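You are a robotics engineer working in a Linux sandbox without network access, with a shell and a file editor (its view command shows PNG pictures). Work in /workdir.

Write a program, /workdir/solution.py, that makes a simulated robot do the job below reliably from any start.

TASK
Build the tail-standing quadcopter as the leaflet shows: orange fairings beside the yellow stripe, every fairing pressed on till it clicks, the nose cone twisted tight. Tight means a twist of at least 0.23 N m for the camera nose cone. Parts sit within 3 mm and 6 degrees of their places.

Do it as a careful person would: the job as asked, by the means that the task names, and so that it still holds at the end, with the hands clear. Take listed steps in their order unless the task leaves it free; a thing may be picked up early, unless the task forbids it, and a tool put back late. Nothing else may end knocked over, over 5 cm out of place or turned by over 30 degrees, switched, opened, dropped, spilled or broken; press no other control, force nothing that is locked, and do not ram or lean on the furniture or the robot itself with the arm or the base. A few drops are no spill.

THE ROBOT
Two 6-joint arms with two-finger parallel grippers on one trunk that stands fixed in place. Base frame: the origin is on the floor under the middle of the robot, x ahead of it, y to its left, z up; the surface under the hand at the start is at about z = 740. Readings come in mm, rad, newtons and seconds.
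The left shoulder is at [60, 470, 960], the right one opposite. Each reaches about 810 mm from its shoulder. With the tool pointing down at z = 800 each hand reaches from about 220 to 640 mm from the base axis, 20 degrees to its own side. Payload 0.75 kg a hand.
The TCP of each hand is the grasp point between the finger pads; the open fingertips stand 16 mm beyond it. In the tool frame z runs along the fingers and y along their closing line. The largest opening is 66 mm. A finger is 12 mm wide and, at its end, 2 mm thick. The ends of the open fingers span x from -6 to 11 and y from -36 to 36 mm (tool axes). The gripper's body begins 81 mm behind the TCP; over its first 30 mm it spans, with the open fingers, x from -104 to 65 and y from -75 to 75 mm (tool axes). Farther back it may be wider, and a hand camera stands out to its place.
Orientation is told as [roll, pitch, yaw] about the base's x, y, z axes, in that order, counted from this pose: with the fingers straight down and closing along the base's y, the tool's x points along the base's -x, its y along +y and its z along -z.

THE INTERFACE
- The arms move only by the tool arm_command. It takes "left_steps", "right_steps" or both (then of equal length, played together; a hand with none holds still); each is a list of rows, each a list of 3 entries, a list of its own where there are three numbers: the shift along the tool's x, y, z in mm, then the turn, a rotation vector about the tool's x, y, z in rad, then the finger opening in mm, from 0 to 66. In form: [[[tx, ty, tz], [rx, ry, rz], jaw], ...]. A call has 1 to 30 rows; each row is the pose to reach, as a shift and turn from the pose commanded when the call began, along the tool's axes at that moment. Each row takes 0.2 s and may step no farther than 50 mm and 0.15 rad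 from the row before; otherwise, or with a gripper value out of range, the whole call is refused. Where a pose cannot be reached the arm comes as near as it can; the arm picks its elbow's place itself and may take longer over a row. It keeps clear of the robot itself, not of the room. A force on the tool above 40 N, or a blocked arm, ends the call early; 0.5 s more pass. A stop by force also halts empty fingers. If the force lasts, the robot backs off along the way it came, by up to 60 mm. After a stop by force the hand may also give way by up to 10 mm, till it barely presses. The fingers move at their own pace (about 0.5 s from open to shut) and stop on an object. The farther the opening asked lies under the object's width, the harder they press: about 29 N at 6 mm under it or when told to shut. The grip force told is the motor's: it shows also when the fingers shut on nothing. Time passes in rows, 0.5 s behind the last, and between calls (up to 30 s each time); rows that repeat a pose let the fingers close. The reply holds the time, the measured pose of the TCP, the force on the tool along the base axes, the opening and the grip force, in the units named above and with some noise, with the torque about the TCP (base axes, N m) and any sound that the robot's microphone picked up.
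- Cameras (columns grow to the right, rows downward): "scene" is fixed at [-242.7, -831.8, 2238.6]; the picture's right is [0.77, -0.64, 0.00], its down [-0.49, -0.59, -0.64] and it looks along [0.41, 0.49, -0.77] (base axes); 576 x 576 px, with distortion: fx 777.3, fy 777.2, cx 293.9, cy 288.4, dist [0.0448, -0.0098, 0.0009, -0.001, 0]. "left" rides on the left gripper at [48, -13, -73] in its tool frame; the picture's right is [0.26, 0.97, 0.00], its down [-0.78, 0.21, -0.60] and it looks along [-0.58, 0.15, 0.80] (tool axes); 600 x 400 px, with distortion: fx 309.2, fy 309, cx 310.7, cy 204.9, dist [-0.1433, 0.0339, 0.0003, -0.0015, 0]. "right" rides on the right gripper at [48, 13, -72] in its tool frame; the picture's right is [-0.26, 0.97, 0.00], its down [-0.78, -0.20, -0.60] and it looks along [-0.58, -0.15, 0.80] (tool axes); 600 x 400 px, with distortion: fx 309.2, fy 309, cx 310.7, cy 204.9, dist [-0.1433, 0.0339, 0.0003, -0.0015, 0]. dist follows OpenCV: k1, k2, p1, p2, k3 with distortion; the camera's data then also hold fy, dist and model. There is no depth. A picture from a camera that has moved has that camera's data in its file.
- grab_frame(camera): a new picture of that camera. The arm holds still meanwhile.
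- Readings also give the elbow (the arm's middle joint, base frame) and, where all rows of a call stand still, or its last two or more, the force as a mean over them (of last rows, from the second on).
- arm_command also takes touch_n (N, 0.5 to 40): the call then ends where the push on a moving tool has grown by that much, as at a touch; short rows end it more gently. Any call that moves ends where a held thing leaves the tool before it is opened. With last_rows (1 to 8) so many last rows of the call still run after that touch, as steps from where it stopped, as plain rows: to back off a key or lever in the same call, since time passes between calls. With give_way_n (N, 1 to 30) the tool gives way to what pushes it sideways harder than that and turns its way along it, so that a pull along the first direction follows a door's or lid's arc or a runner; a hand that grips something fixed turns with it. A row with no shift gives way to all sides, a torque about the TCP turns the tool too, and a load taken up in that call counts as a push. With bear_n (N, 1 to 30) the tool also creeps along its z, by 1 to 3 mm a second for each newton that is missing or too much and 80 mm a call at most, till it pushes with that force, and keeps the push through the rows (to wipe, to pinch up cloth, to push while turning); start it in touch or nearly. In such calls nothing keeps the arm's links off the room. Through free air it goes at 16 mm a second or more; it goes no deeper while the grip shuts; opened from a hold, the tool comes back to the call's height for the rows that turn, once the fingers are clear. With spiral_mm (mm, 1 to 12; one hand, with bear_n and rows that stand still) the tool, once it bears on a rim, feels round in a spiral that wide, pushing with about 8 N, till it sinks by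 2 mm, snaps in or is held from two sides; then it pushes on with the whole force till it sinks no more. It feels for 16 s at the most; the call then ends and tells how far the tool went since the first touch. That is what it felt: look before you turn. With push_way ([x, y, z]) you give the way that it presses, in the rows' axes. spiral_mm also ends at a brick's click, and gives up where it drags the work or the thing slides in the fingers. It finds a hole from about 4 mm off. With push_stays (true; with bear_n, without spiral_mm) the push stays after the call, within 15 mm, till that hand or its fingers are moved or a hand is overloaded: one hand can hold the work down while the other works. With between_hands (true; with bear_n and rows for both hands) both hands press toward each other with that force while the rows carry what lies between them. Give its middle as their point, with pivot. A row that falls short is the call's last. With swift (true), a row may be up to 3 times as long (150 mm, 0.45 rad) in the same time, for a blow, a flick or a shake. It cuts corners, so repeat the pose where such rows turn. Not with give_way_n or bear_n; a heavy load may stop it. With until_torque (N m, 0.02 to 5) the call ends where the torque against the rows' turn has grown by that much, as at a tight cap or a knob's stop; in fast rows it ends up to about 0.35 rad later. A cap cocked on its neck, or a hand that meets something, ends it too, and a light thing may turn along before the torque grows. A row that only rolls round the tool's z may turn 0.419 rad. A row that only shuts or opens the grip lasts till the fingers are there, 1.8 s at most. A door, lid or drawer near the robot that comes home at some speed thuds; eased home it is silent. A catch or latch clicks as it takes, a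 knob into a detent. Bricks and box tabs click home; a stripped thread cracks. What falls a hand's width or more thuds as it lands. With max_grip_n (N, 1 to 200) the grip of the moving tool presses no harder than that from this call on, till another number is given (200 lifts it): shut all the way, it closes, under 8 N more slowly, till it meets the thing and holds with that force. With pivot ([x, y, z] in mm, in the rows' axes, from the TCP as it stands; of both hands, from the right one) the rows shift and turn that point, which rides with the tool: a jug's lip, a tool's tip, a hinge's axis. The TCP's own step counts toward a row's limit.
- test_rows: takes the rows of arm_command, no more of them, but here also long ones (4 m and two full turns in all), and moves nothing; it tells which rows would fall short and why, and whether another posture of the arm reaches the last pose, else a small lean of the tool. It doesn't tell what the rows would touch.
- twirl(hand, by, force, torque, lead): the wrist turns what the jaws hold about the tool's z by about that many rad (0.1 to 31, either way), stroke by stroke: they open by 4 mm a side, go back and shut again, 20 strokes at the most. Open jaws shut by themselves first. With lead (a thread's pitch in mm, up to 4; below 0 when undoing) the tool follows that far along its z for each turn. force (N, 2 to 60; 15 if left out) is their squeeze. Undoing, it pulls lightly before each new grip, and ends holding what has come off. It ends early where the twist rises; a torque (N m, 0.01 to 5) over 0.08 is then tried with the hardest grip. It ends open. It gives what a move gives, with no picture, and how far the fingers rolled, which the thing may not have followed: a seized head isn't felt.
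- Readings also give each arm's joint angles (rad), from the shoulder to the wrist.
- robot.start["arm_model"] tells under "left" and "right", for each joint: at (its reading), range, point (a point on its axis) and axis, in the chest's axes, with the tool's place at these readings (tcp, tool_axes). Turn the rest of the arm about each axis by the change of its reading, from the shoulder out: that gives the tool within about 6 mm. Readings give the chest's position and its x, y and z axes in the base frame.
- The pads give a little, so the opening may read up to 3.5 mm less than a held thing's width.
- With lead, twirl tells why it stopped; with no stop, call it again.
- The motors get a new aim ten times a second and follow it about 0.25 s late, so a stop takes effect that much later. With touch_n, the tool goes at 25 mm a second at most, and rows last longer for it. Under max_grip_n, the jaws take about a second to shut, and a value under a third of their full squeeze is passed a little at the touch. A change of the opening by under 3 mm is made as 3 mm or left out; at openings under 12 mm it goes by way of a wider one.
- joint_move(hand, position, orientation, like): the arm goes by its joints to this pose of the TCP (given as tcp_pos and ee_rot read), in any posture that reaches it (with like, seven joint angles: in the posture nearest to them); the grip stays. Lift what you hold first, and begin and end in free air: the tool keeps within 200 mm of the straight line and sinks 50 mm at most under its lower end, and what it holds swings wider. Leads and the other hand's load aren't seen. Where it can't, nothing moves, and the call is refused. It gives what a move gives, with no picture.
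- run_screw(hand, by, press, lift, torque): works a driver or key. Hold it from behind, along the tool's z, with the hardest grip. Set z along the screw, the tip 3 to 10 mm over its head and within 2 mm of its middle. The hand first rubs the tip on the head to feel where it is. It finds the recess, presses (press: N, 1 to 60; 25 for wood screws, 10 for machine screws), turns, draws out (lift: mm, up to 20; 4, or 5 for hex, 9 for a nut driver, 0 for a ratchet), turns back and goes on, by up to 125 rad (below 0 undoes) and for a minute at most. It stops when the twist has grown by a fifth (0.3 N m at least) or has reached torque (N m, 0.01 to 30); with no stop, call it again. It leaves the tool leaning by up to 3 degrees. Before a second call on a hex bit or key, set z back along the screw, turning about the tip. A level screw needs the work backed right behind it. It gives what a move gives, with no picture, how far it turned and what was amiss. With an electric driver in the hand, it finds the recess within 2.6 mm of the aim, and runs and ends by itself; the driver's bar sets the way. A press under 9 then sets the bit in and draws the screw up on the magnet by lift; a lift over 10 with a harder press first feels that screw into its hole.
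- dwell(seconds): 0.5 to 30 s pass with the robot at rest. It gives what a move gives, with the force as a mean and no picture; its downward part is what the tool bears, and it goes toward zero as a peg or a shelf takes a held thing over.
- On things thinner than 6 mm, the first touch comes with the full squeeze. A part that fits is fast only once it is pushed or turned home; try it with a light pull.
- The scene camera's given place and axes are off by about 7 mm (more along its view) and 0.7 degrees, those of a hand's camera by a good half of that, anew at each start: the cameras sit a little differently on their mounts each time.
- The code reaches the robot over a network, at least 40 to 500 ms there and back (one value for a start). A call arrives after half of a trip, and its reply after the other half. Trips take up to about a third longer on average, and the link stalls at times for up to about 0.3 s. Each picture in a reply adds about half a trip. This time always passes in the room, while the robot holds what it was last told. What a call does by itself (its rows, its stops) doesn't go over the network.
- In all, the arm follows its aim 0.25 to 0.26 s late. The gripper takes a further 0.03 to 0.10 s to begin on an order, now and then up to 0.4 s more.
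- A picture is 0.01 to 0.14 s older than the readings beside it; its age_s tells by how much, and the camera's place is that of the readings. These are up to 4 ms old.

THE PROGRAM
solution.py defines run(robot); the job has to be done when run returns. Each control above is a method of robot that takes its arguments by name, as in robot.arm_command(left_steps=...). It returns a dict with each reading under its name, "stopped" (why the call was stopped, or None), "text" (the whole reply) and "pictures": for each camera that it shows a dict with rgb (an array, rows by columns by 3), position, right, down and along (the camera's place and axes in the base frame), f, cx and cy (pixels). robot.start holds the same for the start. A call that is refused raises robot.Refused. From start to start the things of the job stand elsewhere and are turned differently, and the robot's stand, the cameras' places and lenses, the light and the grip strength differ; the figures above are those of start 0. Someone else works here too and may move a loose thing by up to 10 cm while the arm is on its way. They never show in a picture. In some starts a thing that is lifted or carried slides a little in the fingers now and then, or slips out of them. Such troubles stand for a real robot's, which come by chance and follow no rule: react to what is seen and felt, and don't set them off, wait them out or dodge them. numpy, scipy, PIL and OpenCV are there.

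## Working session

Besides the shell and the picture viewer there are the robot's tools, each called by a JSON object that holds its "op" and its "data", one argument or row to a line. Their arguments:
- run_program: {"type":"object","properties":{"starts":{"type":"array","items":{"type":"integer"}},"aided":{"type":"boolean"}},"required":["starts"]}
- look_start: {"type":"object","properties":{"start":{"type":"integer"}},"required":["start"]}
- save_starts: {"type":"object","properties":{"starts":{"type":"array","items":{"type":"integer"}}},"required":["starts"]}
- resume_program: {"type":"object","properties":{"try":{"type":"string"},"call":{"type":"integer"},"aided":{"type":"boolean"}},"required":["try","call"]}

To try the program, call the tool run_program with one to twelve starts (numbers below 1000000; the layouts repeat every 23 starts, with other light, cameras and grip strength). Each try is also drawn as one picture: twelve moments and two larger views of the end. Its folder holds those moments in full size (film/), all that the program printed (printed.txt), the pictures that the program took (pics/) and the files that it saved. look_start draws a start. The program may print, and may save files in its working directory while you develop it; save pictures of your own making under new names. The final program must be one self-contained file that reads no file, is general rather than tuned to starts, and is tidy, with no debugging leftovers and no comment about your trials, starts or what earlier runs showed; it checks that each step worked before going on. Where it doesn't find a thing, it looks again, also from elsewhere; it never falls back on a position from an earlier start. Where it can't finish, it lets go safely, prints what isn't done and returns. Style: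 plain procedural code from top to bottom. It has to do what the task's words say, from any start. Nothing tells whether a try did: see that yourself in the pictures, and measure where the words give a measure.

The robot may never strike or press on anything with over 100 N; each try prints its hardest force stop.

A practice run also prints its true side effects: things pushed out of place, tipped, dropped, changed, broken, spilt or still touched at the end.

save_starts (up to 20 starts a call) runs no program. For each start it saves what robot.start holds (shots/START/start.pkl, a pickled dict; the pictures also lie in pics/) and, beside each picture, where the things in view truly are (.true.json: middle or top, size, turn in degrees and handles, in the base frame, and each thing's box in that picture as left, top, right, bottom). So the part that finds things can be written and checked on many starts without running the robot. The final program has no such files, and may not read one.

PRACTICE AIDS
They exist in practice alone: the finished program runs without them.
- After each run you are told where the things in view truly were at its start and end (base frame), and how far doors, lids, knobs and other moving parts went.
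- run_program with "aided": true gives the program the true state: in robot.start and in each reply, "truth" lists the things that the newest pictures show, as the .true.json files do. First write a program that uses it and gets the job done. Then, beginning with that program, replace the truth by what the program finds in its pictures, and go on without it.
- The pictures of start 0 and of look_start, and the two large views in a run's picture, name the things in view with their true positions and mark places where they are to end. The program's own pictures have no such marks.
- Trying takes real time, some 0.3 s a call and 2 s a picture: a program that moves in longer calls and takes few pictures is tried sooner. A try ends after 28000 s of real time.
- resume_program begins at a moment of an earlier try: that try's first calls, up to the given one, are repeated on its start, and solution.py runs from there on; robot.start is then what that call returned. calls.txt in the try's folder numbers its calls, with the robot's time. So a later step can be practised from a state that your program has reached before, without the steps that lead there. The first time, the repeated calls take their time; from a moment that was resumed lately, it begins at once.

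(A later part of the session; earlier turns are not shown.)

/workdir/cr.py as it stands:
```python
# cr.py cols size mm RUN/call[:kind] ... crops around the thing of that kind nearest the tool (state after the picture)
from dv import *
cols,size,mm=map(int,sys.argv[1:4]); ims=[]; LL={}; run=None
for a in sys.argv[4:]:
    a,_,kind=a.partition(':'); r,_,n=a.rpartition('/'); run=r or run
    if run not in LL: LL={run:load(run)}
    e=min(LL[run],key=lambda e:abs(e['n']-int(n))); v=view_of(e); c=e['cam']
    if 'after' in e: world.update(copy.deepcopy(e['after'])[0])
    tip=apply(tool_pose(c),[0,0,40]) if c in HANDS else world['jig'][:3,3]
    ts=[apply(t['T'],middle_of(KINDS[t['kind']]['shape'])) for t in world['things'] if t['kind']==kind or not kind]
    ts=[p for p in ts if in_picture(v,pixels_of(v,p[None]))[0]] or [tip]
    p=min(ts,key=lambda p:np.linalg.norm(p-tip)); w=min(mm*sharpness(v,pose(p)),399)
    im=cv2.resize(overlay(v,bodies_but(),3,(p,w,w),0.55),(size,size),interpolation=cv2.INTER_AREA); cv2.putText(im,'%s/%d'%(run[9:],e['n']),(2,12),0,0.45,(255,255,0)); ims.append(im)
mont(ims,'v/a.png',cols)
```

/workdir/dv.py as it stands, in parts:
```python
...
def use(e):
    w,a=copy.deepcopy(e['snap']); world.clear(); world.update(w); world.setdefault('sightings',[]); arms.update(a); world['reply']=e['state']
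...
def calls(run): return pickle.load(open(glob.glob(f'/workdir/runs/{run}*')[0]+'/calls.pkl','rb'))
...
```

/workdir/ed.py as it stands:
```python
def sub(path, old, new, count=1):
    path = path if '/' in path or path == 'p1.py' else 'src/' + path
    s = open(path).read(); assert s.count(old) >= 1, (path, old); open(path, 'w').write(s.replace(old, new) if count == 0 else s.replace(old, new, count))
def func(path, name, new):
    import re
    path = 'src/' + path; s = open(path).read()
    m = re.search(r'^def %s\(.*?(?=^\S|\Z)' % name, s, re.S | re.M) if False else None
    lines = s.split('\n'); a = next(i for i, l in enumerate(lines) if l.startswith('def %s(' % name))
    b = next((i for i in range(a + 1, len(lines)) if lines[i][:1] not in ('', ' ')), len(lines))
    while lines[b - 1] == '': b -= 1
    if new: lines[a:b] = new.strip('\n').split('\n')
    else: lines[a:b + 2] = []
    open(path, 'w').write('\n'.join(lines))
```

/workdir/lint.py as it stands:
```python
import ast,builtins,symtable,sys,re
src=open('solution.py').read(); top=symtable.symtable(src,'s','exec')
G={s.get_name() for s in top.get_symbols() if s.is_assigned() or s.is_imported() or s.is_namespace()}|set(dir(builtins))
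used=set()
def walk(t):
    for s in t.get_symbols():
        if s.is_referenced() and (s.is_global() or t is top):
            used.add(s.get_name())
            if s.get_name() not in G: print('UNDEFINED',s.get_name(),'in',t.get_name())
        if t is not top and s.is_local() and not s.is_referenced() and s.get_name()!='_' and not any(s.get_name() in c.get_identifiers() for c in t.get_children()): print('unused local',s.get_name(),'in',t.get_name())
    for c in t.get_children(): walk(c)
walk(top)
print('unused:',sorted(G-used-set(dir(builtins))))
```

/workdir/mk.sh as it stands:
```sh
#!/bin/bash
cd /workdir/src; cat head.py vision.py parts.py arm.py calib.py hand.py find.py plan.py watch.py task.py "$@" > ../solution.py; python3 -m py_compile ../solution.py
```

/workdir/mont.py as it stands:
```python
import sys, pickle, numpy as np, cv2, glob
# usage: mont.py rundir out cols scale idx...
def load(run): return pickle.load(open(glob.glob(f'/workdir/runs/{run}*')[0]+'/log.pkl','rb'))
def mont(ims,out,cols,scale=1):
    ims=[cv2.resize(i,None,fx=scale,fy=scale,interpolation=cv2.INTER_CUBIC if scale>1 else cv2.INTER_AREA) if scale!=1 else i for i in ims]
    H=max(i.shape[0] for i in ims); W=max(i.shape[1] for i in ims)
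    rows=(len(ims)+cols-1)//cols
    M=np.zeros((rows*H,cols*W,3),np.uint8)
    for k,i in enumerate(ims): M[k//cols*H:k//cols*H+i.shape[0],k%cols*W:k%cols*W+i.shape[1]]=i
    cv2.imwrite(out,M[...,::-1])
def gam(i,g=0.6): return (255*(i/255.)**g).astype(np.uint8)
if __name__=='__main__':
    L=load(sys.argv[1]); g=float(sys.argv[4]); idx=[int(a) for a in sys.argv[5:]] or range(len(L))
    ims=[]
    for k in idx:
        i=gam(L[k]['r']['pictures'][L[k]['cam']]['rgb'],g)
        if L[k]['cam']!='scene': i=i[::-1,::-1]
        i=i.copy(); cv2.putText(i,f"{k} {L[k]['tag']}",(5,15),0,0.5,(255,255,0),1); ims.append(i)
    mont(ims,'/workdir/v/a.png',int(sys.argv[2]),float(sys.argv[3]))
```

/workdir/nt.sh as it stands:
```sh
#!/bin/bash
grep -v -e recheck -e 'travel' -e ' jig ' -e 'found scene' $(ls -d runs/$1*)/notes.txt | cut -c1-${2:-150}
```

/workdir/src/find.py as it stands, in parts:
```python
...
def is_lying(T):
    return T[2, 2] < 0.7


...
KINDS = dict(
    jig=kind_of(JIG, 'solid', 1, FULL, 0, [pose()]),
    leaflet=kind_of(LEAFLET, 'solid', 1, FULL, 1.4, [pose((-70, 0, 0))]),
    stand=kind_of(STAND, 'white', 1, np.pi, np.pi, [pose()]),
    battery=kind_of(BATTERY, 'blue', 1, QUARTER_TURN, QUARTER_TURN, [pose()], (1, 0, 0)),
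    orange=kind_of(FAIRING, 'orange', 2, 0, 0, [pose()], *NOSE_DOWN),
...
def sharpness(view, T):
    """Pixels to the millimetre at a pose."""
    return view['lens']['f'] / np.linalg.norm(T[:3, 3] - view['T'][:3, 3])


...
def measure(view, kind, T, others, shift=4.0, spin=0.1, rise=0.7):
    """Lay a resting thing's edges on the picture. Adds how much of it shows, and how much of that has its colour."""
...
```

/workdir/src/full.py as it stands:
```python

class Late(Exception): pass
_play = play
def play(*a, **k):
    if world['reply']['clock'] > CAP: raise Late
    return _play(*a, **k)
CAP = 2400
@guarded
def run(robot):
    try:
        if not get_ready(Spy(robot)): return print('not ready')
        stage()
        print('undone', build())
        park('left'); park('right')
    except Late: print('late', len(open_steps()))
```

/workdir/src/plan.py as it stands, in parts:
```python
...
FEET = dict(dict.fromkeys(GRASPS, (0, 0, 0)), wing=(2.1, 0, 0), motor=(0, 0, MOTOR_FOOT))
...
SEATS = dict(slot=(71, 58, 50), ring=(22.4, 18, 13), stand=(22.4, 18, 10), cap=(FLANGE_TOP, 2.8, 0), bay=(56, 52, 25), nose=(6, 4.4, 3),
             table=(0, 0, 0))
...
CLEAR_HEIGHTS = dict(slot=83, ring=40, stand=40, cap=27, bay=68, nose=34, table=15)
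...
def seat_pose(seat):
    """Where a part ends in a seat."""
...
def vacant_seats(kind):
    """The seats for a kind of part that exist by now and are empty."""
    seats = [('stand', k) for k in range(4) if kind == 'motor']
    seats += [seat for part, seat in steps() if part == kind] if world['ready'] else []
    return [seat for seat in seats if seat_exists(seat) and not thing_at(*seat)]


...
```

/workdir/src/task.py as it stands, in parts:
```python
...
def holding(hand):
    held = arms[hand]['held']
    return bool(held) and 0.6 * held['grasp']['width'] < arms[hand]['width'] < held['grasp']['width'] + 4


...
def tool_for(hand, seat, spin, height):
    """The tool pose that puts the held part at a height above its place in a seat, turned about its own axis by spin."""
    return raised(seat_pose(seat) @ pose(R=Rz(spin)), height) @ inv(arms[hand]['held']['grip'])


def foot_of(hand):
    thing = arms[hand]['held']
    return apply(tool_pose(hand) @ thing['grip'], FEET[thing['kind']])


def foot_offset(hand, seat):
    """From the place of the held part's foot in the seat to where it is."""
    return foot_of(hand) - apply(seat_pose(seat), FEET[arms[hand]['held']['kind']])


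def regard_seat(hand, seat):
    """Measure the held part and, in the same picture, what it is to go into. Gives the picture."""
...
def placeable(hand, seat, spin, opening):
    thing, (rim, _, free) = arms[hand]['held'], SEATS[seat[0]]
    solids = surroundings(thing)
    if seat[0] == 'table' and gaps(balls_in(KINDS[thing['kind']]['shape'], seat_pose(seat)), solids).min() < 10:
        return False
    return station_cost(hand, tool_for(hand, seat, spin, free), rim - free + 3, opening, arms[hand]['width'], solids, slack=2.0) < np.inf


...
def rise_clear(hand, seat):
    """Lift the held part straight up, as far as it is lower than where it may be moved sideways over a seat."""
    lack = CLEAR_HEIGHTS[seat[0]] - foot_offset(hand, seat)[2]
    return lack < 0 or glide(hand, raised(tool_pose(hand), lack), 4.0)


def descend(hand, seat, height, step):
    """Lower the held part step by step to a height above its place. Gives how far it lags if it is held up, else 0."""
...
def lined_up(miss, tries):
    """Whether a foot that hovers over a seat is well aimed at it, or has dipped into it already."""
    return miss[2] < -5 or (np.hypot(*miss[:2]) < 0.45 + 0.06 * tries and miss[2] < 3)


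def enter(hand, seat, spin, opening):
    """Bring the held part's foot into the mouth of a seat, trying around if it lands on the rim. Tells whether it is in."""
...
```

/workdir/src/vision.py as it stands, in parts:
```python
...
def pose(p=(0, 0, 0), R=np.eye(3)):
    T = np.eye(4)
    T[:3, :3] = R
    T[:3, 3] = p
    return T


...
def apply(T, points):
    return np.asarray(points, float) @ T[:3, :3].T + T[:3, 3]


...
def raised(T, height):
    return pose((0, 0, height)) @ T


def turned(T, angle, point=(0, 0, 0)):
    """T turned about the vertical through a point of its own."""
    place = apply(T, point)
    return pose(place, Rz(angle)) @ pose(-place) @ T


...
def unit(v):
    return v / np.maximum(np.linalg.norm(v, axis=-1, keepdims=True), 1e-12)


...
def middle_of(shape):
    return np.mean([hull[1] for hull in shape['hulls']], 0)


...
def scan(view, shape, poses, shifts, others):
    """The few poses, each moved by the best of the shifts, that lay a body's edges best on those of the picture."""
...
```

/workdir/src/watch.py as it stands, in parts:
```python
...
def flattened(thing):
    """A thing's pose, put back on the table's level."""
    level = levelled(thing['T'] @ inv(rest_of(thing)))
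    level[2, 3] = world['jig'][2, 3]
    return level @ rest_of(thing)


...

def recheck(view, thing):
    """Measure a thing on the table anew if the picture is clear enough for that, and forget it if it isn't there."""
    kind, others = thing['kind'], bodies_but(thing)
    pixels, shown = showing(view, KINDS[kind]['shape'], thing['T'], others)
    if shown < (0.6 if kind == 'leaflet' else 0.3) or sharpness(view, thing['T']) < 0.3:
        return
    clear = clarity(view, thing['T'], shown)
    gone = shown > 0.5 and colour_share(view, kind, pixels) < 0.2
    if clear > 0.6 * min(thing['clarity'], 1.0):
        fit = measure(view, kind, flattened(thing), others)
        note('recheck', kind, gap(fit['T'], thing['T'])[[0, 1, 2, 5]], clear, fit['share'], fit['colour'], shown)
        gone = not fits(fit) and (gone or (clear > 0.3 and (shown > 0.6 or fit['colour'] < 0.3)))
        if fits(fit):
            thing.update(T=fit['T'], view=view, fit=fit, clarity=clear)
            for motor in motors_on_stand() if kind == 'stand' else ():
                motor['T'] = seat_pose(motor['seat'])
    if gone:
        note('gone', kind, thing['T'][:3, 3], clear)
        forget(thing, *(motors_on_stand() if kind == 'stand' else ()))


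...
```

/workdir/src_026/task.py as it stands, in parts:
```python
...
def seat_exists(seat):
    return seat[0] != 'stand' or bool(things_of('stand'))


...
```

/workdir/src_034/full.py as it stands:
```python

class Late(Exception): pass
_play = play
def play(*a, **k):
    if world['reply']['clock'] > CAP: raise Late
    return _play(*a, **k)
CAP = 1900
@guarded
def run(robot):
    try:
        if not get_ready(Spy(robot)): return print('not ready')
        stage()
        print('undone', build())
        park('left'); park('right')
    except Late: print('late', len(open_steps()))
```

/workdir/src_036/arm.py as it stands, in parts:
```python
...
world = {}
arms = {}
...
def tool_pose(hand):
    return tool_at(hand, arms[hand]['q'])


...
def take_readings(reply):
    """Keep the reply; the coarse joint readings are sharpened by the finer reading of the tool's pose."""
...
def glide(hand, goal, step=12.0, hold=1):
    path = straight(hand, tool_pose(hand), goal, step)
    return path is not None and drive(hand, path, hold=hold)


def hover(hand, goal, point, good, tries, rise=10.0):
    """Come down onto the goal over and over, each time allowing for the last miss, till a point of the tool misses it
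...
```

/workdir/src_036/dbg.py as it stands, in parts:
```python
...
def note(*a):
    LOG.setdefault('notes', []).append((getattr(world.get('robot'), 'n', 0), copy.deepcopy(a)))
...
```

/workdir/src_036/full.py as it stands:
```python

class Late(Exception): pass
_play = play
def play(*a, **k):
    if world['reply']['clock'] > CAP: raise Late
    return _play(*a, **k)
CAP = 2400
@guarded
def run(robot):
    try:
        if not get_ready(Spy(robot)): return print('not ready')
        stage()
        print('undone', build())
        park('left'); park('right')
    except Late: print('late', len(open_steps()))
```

```bash
cd /workdir && cat > edit8.py <<'EOF'
from ed import *
sub('watch.py','''def recheck(view, thing):''','''def measure_loose(view, thing, others):
    """The best fit of a thing on the table at or near its known pose; lettering and shadows make for false fits nearby."""
    kind, shape, T = thing['kind'], KINDS[thing['kind']]['shape'], flattened(thing)
    fit = measure(view, kind, T, others)
    if fit['share'] > 0.7 or sharpness(view, T) < 0.7 or kind == 'leaflet':
        return fit
    spins = np.arange(-0.4, 0.41, 0.05) if kind in ('battery', 'wing') or is_lying(T) else [0]
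    shifts = np.array(list(itertools.product(range(-12, 13), range(-12, 13), (-1.2, 0, 1.2))))
    starts = scan(view, shape, [turned(T, spin, middle_of(shape)) for spin in spins], shifts, others)
    return max([fit] + [measure(view, kind, start, others, 1.5, 0.04) for start in starts], key=evidence)


def recheck(view, thing):''')
sub('watch.py',"        fit = measure(view, kind, flattened(thing), others)\n        note('recheck'","        fit = measure_loose(view, thing, others)\n        note('recheck'")
EOF
python3 edit8.py; ./mk.sh dbg.py full.py; for r in 101 108 109; do echo == $r; grep -h -e '!!' -e LOST -e replan -e 'no station' -e 'not ' -e 'held up' -e 'set aside' -e gone -e reconsid runs/036_start$r/notes.txt | grep -v -e snap -e 'heard: click' | cut -c1-170; done; for r in 101 104 106 107 108 109 110 113 118; do python3 r3.py 036_start$r; done
```

```text
== 101
88 not placeable
88 no station
88 set aside (table,539,-163,-27,z0.7) 0.99
97 gone wing [525.5 -157.8 739.2] 0.92
253 not placeable
253 no station
253 set aside (table,350,0,150,z1.0) 1.08
333 !! stopped in row 3 (left hand): the force on the tool passed its limit at 40 N (the readings are from after the  
655 not placeable
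665 gone white [295.3 9.0 739.2] 1.47
746 not placeable
746 no station
746 set aside (table,350,180,0,z1.0) 0.93
== 108
442 !! stopped in row 5 (right hand): the force on the tool passed its limit at 40 N (the readings are from after the 
445 set aside (table,350,180,0,z1.0) 1.52
459 replan white [-0.02 2.4 -1.6 -0.00 -0.00 0.00] inf
585 replan cone [-0.7 0.4 0.4 0.00 0.00 -0.7] inf
== 109
49 gone wing [420.2 280.4 739.3] 0.82
49 gone wing [375.7 203.6 739.1] 0.81
159 gone wing [423.0 296.7 739.4] 0.77
159 not sighted wing
490 not placeable
491 set aside (table,515,-300,0,z1.0) 0.71
527 !! stopped in row 7 (right hand): the force on the tool passed its limit at 40 N (the readings are from after the 
527 not placeable
527 set aside (table,515,-271,6,z0.2) 0.62
537 gone orange [497.0 -271.7 760.4] 1.33
563 not placeable
564 set aside (table,515,-300,0,z1.0) 0.71
599 not placeable
599 set aside (table,515,-273,9,z0.4) 0.78
684 replan cone [0.6 -0.4 1.2 -0.00 0.00 0.6] inf
```

```bash
cd /workdir && ./nt.sh 036_start109 130 | awk '$1>=470 && $1<=650' | grep -v -e CP -e 'hover' | head -100; python3 cr.py 5 280 110 036_start109/484:orange 486:orange 490:orange 519:orange 521:orange 527:orange 557:orange 563:orange 593:orange 599:orange
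```

```text
473 gripped orange right 33.50 32.90
475 held orange [-0.03 -0.4 0.5 -0.01 0.01 0.00] 0.94 47.00
477 held orange [0.02 0.13 0.4 -0.01 -0.01 -0.00] 0.97 48.39
477 seated motor (ring,2) [0.4 0.3 -0.6 2.4] 0.77 1.00 0.34
489 held orange [4.5 -4.4 4.8 -0.4 -0.4 -0.01] 0.88 35.00
489 probe (cap,2) 0 [6.3 3.6 16.6] [-6.7 -4.9 27.9]
490 not placeable
491 set aside (table,515,-300,0,z1.0) 0.71
493 held orange [-0.07 -0.09 -1.0 0.01 0.00 -0.00] 0.92 34.00
501 MOVE orange right (cap,2) 0.62 24.00 [515.3 -300.4 739.9]
510 gripped orange right 33.50 32.90
512 held orange [0.11 0.25 -0.07 0.01 -0.00 -0.00] 0.92 55.00
514 held orange [-0.4 -0.6 0.4 -0.01 0.01 0.00] 0.90 54.00
514 seated motor (ring,2) [2.0 1.2 0.06 2.4] 0.60 1.00 0.34
526 held orange [0.4 -1.1 21.1 1.2 -0.5 0.00] 0.84 36.00
526 probe (cap,2) 0 [1.2 -1.1 32.3] [-13.9 -9.8 29.9]
527 !! stopped in row 7 (right hand): the force on the tool passed its limit at 40 N (the readings are from after the 
527 not placeable
527 set aside (table,515,-271,6,z0.2) 0.62
530 held orange [0.3 0.9 0.18 0.06 -0.03 -0.00] 0.71 29.90
537 gone orange [497.0 -271.7 760.4] 1.33
537 found right orange [515.3 -263.5 739.4] [-0.00 -0.00 1.0] 1.65 0.86
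538 MOVE orange right (cap,2) 0.03 12.00 [515.3 -263.5 739.4]
546 gripped orange right 33.80 32.60
548 held orange [-0.3 0.4 0.9 0.01 0.00 -0.00] 0.96 53.00
550 held orange [0.02 0.21 0.3 -0.01 -0.01 0.00] 1.00 54.82
550 seated motor (ring,2) [1.8 0.6 0.09 2.4] 0.54 1.00 0.34
562 held orange [4.4 -4.5 2.9 -0.4 -0.4 0.00] 0.91 37.41
562 probe (cap,2) 0 [5.8 4.3 14.8] [-11.8 -7.3 26.3]
563 not placeable
564 set aside (table,515,-300,0,z1.0) 0.71
566 held orange [-0.3 -0.17 1.1 0.00 0.01 0.00] 0.93 42.00
574 MOVE orange right (cap,2) 0.62 24.00 [517.4 -300.8 739.9]
582 gripped orange right 33.80 32.90
584 held orange [0.17 1.0 0.13 0.02 0.00 0.00] 0.90 53.82
586 held orange [-0.5 -0.7 0.6 -0.01 0.01 -0.00] 0.95 57.00
586 seated motor (ring,2) [2.0 0.7 0.3 2.4] 0.58 1.00 0.34
598 held orange [0.06 -1.4 21.3 1.1 -0.4 0.02] 0.82 36.00
598 probe (cap,2) 0 [0.9 -1.0 32.1] [-9.9 -7.5 23.7]
599 not placeable
599 set aside (table,515,-273,9,z0.4) 0.78
601 held orange [1.2 2.9 0.5 0.04 -0.01 0.00] 0.74 30.90
609 MOVE orange right (cap,2) 1.28 33.00 [517.1 -268.0 739.5]
616 gripped orange right 33.80 32.60
618 held orange [0.3 0.23 0.9 0.00 -0.02 -0.00] 0.95 59.00
620 held orange [-0.23 -0.7 0.01 -0.03 0.01 0.00] 0.90 55.87
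620 seated motor (ring,2) [1.3 0.6 0.5 2.4] 0.52 1.00 0.34
630 held orange [0.21 0.5 0.9 0.08 -0.04 -0.00] 0.57 34.63
630 probe (cap,2) 0 [0.4 0.3 3.2] [-3.7 -3.5 11.1]
637 held orange [0.5 1.2 0.9 0.12 -0.07 -0.00] 0.86 49.00
637 probe (cap,2) 1 [0.06 1.3 3.2] [-0.10 1.1 5.9]
645 held orange [0.05 0.11 0.4 0.03 -0.02 -0.00] 0.95 52.00
645 probe (cap,2) 1 [0.16 0.3 1.9] [1.4 1.8 3.9]
648 !!  heard: snap
648 press 12 : snap
649 release (cap,2) [-0.6 0.6 0.13]
```

View /workdir/v/a.png

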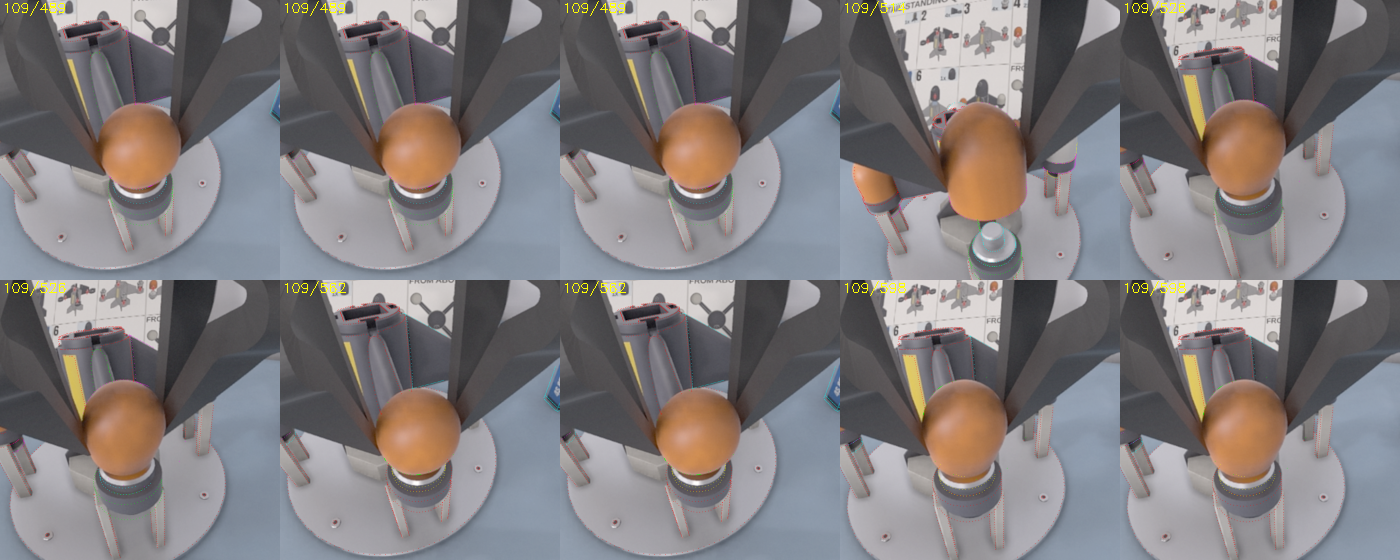

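```bash
cd /workdir && cat > q15.py <<'EOF'
from dv import *
run,hand=sys.argv[1:3]; C=calls(run); L=load(run)
for a,b in zip(map(int,sys.argv[3::2]),map(int,sys.argv[4::2])):
    e=max([e for e in L if e['n']<=a],key=lambda e:e['n']); use(e); world.update(copy.deepcopy(e['after'])[0]); arms.update(copy.deepcopy(e['after'])[1])
    t=arms[hand]['held']; foot=foot_of(hand)
    seat=min(vacant_seats(t['kind']),key=lambda s:np.linalg.norm(seat_pose(s)[:2,3]-foot[:2])); print(seat,seat_pose(seat)[:3,3],'tool z',tool_pose(hand)[:3,2])
    for c in C:
        if a<=c['n']<=b and c['name']!='grab_frame':
            take_readings(c['r']); T=tool_pose(hand)@t['grip']
            print(c['n'],c['name'][:3],foot_offset(hand,seat),'tilt',T[:2,2],'F',np.array(c['r'][hand+'_wrist_force']),'w',c['r'][hand+'_gripper_width'],'aim-q',(c['aim'][hand]-arms[hand]['q'])*100)
EOF
python3 q15.py 036_start109 right 477 489 514 526 620 630; grep hover runs/036_start109/notes.txt | awk '$1>=470 && $1<=650'
```

```text
('cap', 2) [ 460.78 -161.33  816.05] tool z [ 0.15  0.14 -0.98]
478 arm [ 1.22 -0.19 27.39] tilt [-0.  0.] F [-7.1 -5.5  1.3] w 33.5 aim-q [ -0.02 -11.22  -0.03   0.09   6.72   0.14]
479 arm [ 2.23  1.19 24.58] tilt [-0.01 -0.01] F [-1.3 -0.3 10.6] w 33.5 aim-q [ 0.11 -1.22 -1.86  0.1   1.26 -0.44]
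480 arm [ 0.4   0.49 18.3 ] tilt [-0.01 -0.01] F [-4.4 -3.3 15.9] w 32.9 aim-q [-0.1  -0.06 -1.16  0.39  1.07 -0.73]
481 arm [ 1.25  0.2  16.02] tilt [-0.01 -0.01] F [-10.2  -6.5  13.8] w 32.9 aim-q [-0.06  0.76 -0.09 -0.32 -0.95  0.27]
482 arm [ 0.81 -0.26 14.38] tilt [-0.01 -0.  ] F [-2.1 -1.5 14.7] w 32.9 aim-q [-0.27  0.72 -0.16  0.28 -0.92 -0.14]
483 arm [ 0.84 -0.77 13.16] tilt [-0.  0.] F [-1.2 -1.5 13.7] w 32.9 aim-q [-0.18  0.51  0.24  0.47 -1.27 -0.17]
484 arm [-0.18  0.97 12.28] tilt [-0. -0.] F [-1.7 -0.9 14.5] w 32.9 aim-q [-0.5   0.51  0.32  0.52 -1.17 -0.6 ]
485 arm [-0.39  0.51 11.95] tilt [0. 0.] F [-2.1 -1.8 15.8] w 32.9 aim-q [-0.3   0.52  0.69  0.45 -1.92 -0.45]
486 arm [ 1.02  0.08 12.27] tilt [-0. -0.] F [-1.1 -0.3 16.6] w 32.9 aim-q [-0.11  0.83  0.6   0.28 -1.47  0.1 ]
487 arm [ 0.77 -0.68 11.78] tilt [-0.  0.] F [-3.7 -1.8 18.7] w 32.9 aim-q [-0.12  1.08  0.46  0.36 -1.67 -0.27]
488 arm [ 1.45 -0.31 11.69] tilt [-0.01 -0.  ] F [-6.7 -4.9 27.9] w 32.9 aim-q [-0.03  1.58 -0.19  0.31 -0.35 -0.09]
('cap', 2) [ 462.41 -160.44  816.69] tool z [ 0.27  0.29 -0.92]
515 arm [ 0.22 -0.7  26.87] tilt [0. 0.] F [-7.5 -6.   1.5] w 33.5 aim-q [ -0.56 -12.96   2.16  -0.71   8.4    0.36]
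516 arm [ 2.7   0.57 24.71] tilt [-0.01 -0.  ] F [-1.2 -2.4 13.1] w 33.5 aim-q [ 0.53 -1.33 -1.7   0.19  1.12  0.51]
517 arm [ 2.49 -3.02 16.1 ] tilt [-0.01 -0.  ] F [-5.3 -3.4 13.7] w 33.2 aim-q [ 1.03 -0.68 -0.8   0.42  0.7  -0.08]
518 arm [-2.43  2.65 14.03] tilt [-0.   -0.01] F [-10.4  -6.8  13. ] w 32.9 aim-q [-0.84  0.72 -0.49 -0.63 -1.01  0.55]
519 arm [-1.32  1.23 13.08] tilt [-0. -0.] F [-7.6 -4.6 14.1] w 32.9 aim-q [-0.3   0.73 -0.35  0.62 -1.14 -1.08]
520 arm [-0.23  0.78 13.  ] tilt [-0. -0.] F [-6.  -3.7 16.6] w 32.9 aim-q [-0.38  0.91 -0.3  -0.02 -1.2  -0.19]
521 arm [ 0.97 -0.57 12.68] tilt [-0.  0.] F [-8.4 -5.8 17.8] w 32.9 aim-q [-0.43  0.95  0.11  0.95 -1.94 -0.81]
522 arm [ 0.93 -0.79 11.88] tilt [-0. -0.] F [-7.8 -5.8 17.9] w 32.9 aim-q [-0.26  1.08 -0.04 -0.05 -1.81 -0.04]
523 arm [-0.14  0.16 11.89] tilt [-0. -0.] F [-9.4 -6.1 20.5] w 32.9 aim-q [-0.34  1.47 -0.36 -0.43 -1.5   0.43]
524 arm [ 0.51 -0.16 11.94] tilt [0. 0.] F [-9.3 -5.9 21.5] w 32.9 aim-q [-0.27  1.48  0.24  0.57 -2.31 -0.57]
525 arm [ 1.4   0.17 11.2 ] tilt [-0.01 -0.  ] F [-13.9  -9.8  29.9] w 32.9 aim-q [-0.2   1.8  -0.54  0.01 -0.69  0.27]
('cap', 2) [ 461.7  -161.04  817.13] tool z [ 0.04  0.51 -0.86]
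621 arm [ 1.94 -0.56 28.07] tilt [-0.  0.] F [-1.  -1.7  2.5] w 33.8 aim-q [ -2.56 -10.53  -1.61 -11.23   9.67   9.82]
622 arm [ 2.03  0.54 22.71] tilt [-0.01 -0.  ] F [-3.1 -3.8 10.5] w 33.8 aim-q [ 0.49 -1.83 -0.7  -0.53  0.74  1.5 ]
623 arm [ 2.19 -0.67 19.3 ] tilt [-0.01 -0.01] F [-4.8 -5.2 15.7] w 34.1 aim-q [ 0.98 -0.48 -0.2  -0.81 -0.2   1.42]
624 arm [-2.    1.24  9.85] tilt [-0.  0.] F [-1.6 -1.1  7.7] w 33.8 aim-q [-0.8  -0.21 -0.3   0.99 -0.51 -0.62]
625 arm [-0.65 -0.47  9.32] tilt [0. 0.] F [-1.1 -1.1  7.5] w 33.8 aim-q [-0.16 -0.32  0.17  1.22 -0.82 -0.93]
626 arm [-0.67 -0.57  9.13] tilt [0.01 0.  ] F [-4.1 -2.2  6.8] w 33.8 aim-q [-0.29 -0.23  0.13  1.15 -1.17 -1.35]
627 arm [ 0.76 -1.59  8.41] tilt [-0.  0.] F [-1.7 -3.4  8.8] w 33.8 aim-q [-0.1  -0.14 -0.1   1.26 -0.69 -0.72]
628 arm [-0.22 -0.53  8.25] tilt [0.01 0.  ] F [-2.3 -3.   9.1] w 33.8 aim-q [-0.09 -0.29  0.12  0.99 -1.57 -0.57]
629 arm [ 0.42 -0.21  2.31] tilt [ 0.01 -0.  ] F [-3.7 -3.5 11.1] w 33.8 aim-q [ 0.29 -1.52 -0.34 -0.97 -0.33  1.15]
472 hover 2 [-0.5 1.2 -0.3]
487 hover 8 [0.8 -0.7 3.4]
509 hover 2 [-0.7 -0.6 -0.6]
524 hover 8 [0.5 -0.16 3.6]
545 hover 2 [-0.06 -0.4 0.11]
560 hover 8 [0.15 0.22 4.0]
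581 hover 1 [0.6 0.4 -0.3]
596 hover 8 [0.6 0.01 3.4]
615 hover 1 [-0.4 0.5 0.04]
628 hover 6 [-0.22 -0.5 -0.12]
635 hover 3 [0.19 -0.3 -0.20]
643 hover 4 [-0.09 0.3 0.10]
```

```bash
cd /workdir && cat > edit9.py <<'EOF'
from ed import *
func('task.py','lined_up','''def lined_up(miss, tries):
    """Whether a foot that hovers over a seat is well aimed at it, has dipped into it already, or is held up above it."""
    return miss[2] < -5 or (np.hypot(*miss[:2]) < 0.45 + 0.06 * tries and miss[2] < 3) or (miss[2] > 6 and tries > 0)
''')
func('task.py','enter','''def enter(hand, seat, spin, opening):
    """Bring the held part's foot into the mouth of a seat, trying around if it lands on the rim. Tells whether it is in.

    A fairing all but touches the wing's tip, so it comes down a little farther out."""
    thing = arms[hand]['held']
    rim, inside, _ = SEATS[seat[0]]
    outward, rise = (3.5, 6.0) if seat[0] == 'cap' else (0.0, 10.0)
    shy = pose(outward * unit((seat_pose(seat) - world['fuselage'])[:3, 3] * [1, 1, 0]))
    spot, high = 0, True
    world['entered'].add(seat)
    for _ in range(10):
        if high and not (rise_clear(hand, seat) and glide(hand, shy @ tool_for(hand, seat, spin, CLEAR_HEIGHTS[seat[0]]))):
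            return False
        aside = 0.5 * np.sqrt(spot) * np.array([np.cos(2.4 * spot), np.sin(2.4 * spot), 0])
        goal = pose(aside) @ tool_for(hand, seat, spin, rim + 3)
        if glide(hand, raised(shy @ goal if high else goal, rise - 1)):
            if hover(hand, goal, apply(thing['grip'], FEET[thing['kind']]), lined_up, 8, rise):
                descend(hand, seat, inside - 1, 8.0)
        if not holding(hand):
            return False
        regard_seat(hand, seat)
        if not seat_exists(seat):
            return False
        miss = foot_offset(hand, seat)
        note('probe', seat, spot, miss @ seat_pose(seat)[:3, :3], world['reply'][hand + '_wrist_force'])
        if miss[2] < inside and np.hypot(*miss[:2]) < (5 if seat[0] in ('ring', 'stand') else 3):
            return True
        spot, high = spot + (np.hypot(*(miss - aside)[:2]) < 0.9), miss[2] > rim + 6
        glide(hand, raised(tool_pose(hand), max(rim + 4 - miss[2], 3)), 4.0)
        if not placeable(hand, seat, spin, opening):
            note('not placeable')
            break
    return False
''')
EOF
python3 edit9.py; ./nt.sh 036_start101 130 | awk '($1>=70 && $1<=100) || ($1>=236 && $1<=256) || ($1>=312 && $1<=345) || ($1>=636 && $1<=668) || ($1>=726 && $1<=748)' | grep -v -e CP -e fusel| head -100; echo; ./nt.sh 036_start108 130 | awk '$1>=420 && $1<=446' | grep -v -e CP -e fusel
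```

```text
74 MOVE wing right (slot,0) 0.42 45.00 [350.0 120.9 739.1]
83 hover 2 [0.12 -0.08 0.4]
84 gripped wing right 11.60 24.60
86 held wing [-0.3 -0.4 0.3 -0.01 0.00 0.00] 0.71 147.09
88 held wing [-16.5 0.9 13.3 0.02 0.8 -0.01] 0.69 167.58
88 not placeable
88 no station
88 set aside (table,539,-163,-27,z0.7) 0.99
90 held wing [0.7 0.02 -1.2 -0.00 -0.03 0.00] 0.62 156.09
97 gone wing [525.5 -157.8 739.2] 0.92
97 found right wing [514.5 -155.4 739.0] [0.00 -0.00 1.0] 1.16 0.85
98 MOVE wing right (slot,0) 0.51 38.00 [514.5 -155.4 739.0]
240 MOVE wing right (slot,2) 0.08 20.00 [296.1 120.5 739.0]
248 hover 2 [-0.02 -0.9 -1.1]
249 gripped wing right 11.60 24.10
251 held wing [0.3 0.4 0.4 0.01 -0.00 -0.01] 0.75 153.54
253 held wing [-12.4 0.24 4.2 0.00 0.5 -0.01] 0.65 139.89
253 not placeable
253 no station
253 set aside (table,350,0,150,z1.0) 1.08
255 held wing [0.04 0.4 -0.06 0.00 -0.00 -0.00] 0.65 144.98
313 hover 8 [-0.7 -0.8 1.1]
315 held motor [-0.16 0.13 0.10 0.00 -0.00 -0.00] 0.57 89.09
315 seated wing (slot,0) [0.8 0.04 -0.4 0.05] 0.57 0.83 0.80
315 probe (ring,0) 0 [-1.4 -3.9 24.2] [-1.5 1.4 5.6]
320 hover 3 [-0.19 -0.02 -1.8]
322 held motor [-0.07 -0.06 0.05 -0.01 0.00 -0.00] 0.61 76.47
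322 seated wing (slot,0) [0.6 0.06 -0.4 0.04] 0.68 0.90 0.62
322 probe (ring,0) 0 [-0.25 -0.04 17.6] [2.9 -0.7 4.0]
322 ring off 2.98
324 held motor [-0.08 0.01 -0.18 0.00 0.02 0.00] 0.68 63.99
324 ring off 4.22
326 held motor [-0.6 0.20 0.02 0.02 0.04 0.00] 0.62 59.24
326 ring off 4.38
328 held motor [-0.6 0.4 -0.03 0.02 0.04 0.00] 0.57 54.20
328 ring off 4.72
330 held motor [-0.5 0.3 -0.01 0.01 0.03 0.00] 0.64 62.59
330 ring off 4.79
332 held motor [-0.4 0.14 -0.09 0.01 0.03 0.00] 0.60 60.43
332 ring off 4.74
333 !! stopped in row 3 (left hand): the force on the tool passed its limit at 40 N (the readings are from after the  
333 release (ring,0) [0.8 0.9 11.2]
338 seated motor (ring,0) [2.6 -1.5 11.8 0.00] 0.51 0.80 0.68
338 fitted (ring,0) True False [2.6 -1.5 11.8 0.00 0.00 0.00]
339 MOVE motor left (ring,0) 0.41 40.00 [585.3 69.0 828.7]
341 seated motor (ring,0) [2.8 -2.1 11.5 0.00] 0.46 0.79 0.67
343 seated motor (ring,0) [2.3 -2.0 11.2 -0.00] 0.37 0.78 0.67
345 hover 1 [-0.14 -0.6 -0.8]
637 held motor [0.20 -0.12 0.3 -0.01 0.00 -0.00] 0.67 74.90
637 seated wing (slot,2) [0.7 0.11 -0.9 -0.00] 0.72 0.98 0.51
637 probe (ring,2) 0 [-0.3 -0.4 17.1] [-0.20 0.20 2.7]
637 ring off 0.00
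638 release (ring,2) [0.5 0.5 12.4]
642 seated motor (ring,2) [0.4 0.5 -1.1 0.13] 0.71 1.00 0.30
642 fitted (ring,2) True True [0.4 0.5 -1.1 -0.00 0.00 0.13]
643 MOVE white right (table,295,0,0,z1.0) 3.47 12.00 [469.7 -220.5 739.1]
650 hover 2 [0.4 -0.16 -1.2]
651 gripped white right 34.00 24.20
653 held white [0.10 0.3 0.8 0.00 -0.01 0.00] 0.89 47.42
655 held white [11.1 -6.7 11.4 -0.4 -0.8 0.01] 0.77 37.15
655 not placeable
658 held white [0.23 -0.4 0.05 -0.00 0.00 -0.00] 0.73 34.28
665 gone white [295.3 9.0 739.2] 1.47
665 found right white [297.4 23.1 739.2] [0.00 -0.00 1.0] 1.59 0.78
666 MOVE white left (cap,0) 0.89 40.00 [297.4 23.1 739.2]
726 release (cap,3) [1.0 2.1 -0.6]
730 seated white (cap,3) [0.5 1.1 0.00 1.3] 0.92 1.00 0.73
730 fitted (cap,3) True True [0.5 1.1 0.00 0.00 0.00 1.3]
731 MOVE orange right (cap,1) 1.39 51.00 [541.8 -290.6 737.8]
740 hover 4 [-0.17 0.3 -1.3]
741 gripped orange right 34.20 24.30
743 held orange [0.03 -1.1 1.4 0.00 0.01 -0.00] 0.95 59.75
746 held orange [1.3 -4.2 0.6 -0.01 -0.01 0.00] 0.84 52.00
746 seated motor (ring,1) [-0.4 0.6 -0.02 2.5] 0.67 0.96 0.33
746 not placeable
746 no station
746 set aside (table,350,180,0,z1.0) 0.93
748 held orange [0.10 -0.4 -0.00 0.00 -0.01 -0.00] 0.95 58.87

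420 seated white (cap,0) [0.11 1.1 0.24 2.5] 0.99 1.00 0.79
420 fitted (cap,0) True True [0.11 1.1 0.24 0.00 0.00 2.5]
421 MOVE white right (cap,3) 2.45 51.00 [647.2 -243.7 740.0]
428 hover 1 [-0.18 -0.7 0.10]
429 gripped white right 33.70 24.90
431 held white [0.3 -0.3 0.12 0.00 -0.01 0.00] 0.66 43.54
434 held white [-0.5 0.08 -0.15 -0.00 0.01 -0.00] 0.79 51.27
434 seated motor (ring,3) [1.5 2.1 -0.15 -0.4] 0.61 0.99 0.34
437 hover 1 [-1.4 -0.22 -5.9]
438 held white [-0.04 0.02 -0.03 0.00 0.00 -0.00] 0.85 56.22
438 probe (cap,3) 0 [-0.3 -1.4 2.4] [7.1 2.0 1.6]
442 !! stopped in row 5 (right hand): the force on the tool passed its limit at 40 N (the readings are from after the 
445 set aside (table,350,180,0,z1.0) 1.52
```

```bash
cd /workdir && ./mk.sh dbg.py full.py && python3 lint.py | grep -v "unused local"; wc -l src/*.py solution.py; ls runs | tail -5
```

```text
unused: ['D', 'checkpoint', 'finger_shape', 'os', 'restore', 'run', 'sys', 'tag', 'truth', 'wrap']
   258 src/arm.py
    84 src/arm0.py
    96 src/calib.py
    65 src/dbg.py
    13 src/e1.py
    21 src/e10.py
    30 src/e11.py
    28 src/e12.py
    29 src/e13.py
    27 src/e14.py
    21 src/e15.py
    43 src/e16.py
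    18 src/e17.py
    20 src/e18.py
    25 src/e19.py
    40 src/e2.py
    39 src/e20.py
     5 src/e21.py
     9 src/e22.py
     8 src/e23.py
    36 src/e3.py
    18 src/e30.py
    39 src/e31.py
    36 src/e32.py
     9 src/e4.py
    36 src/e40.py
    54 src/e8.py
    52 src/e9.py
   263 src/find.py
    15 src/full.py
    74 src/hand.py
     8 src/head.py
   130 src/parts.py
   370 src/plan.py
   496 src/task.py
   370 src/vision.py
   336 src/watch.py
    37 src/x_base.py
    41 src/x_exp.py
    56 src/x_kin.py
  2481 solution.py
  5836 total
036_start108
036_start109
036_start110
036_start113
036_start118
```

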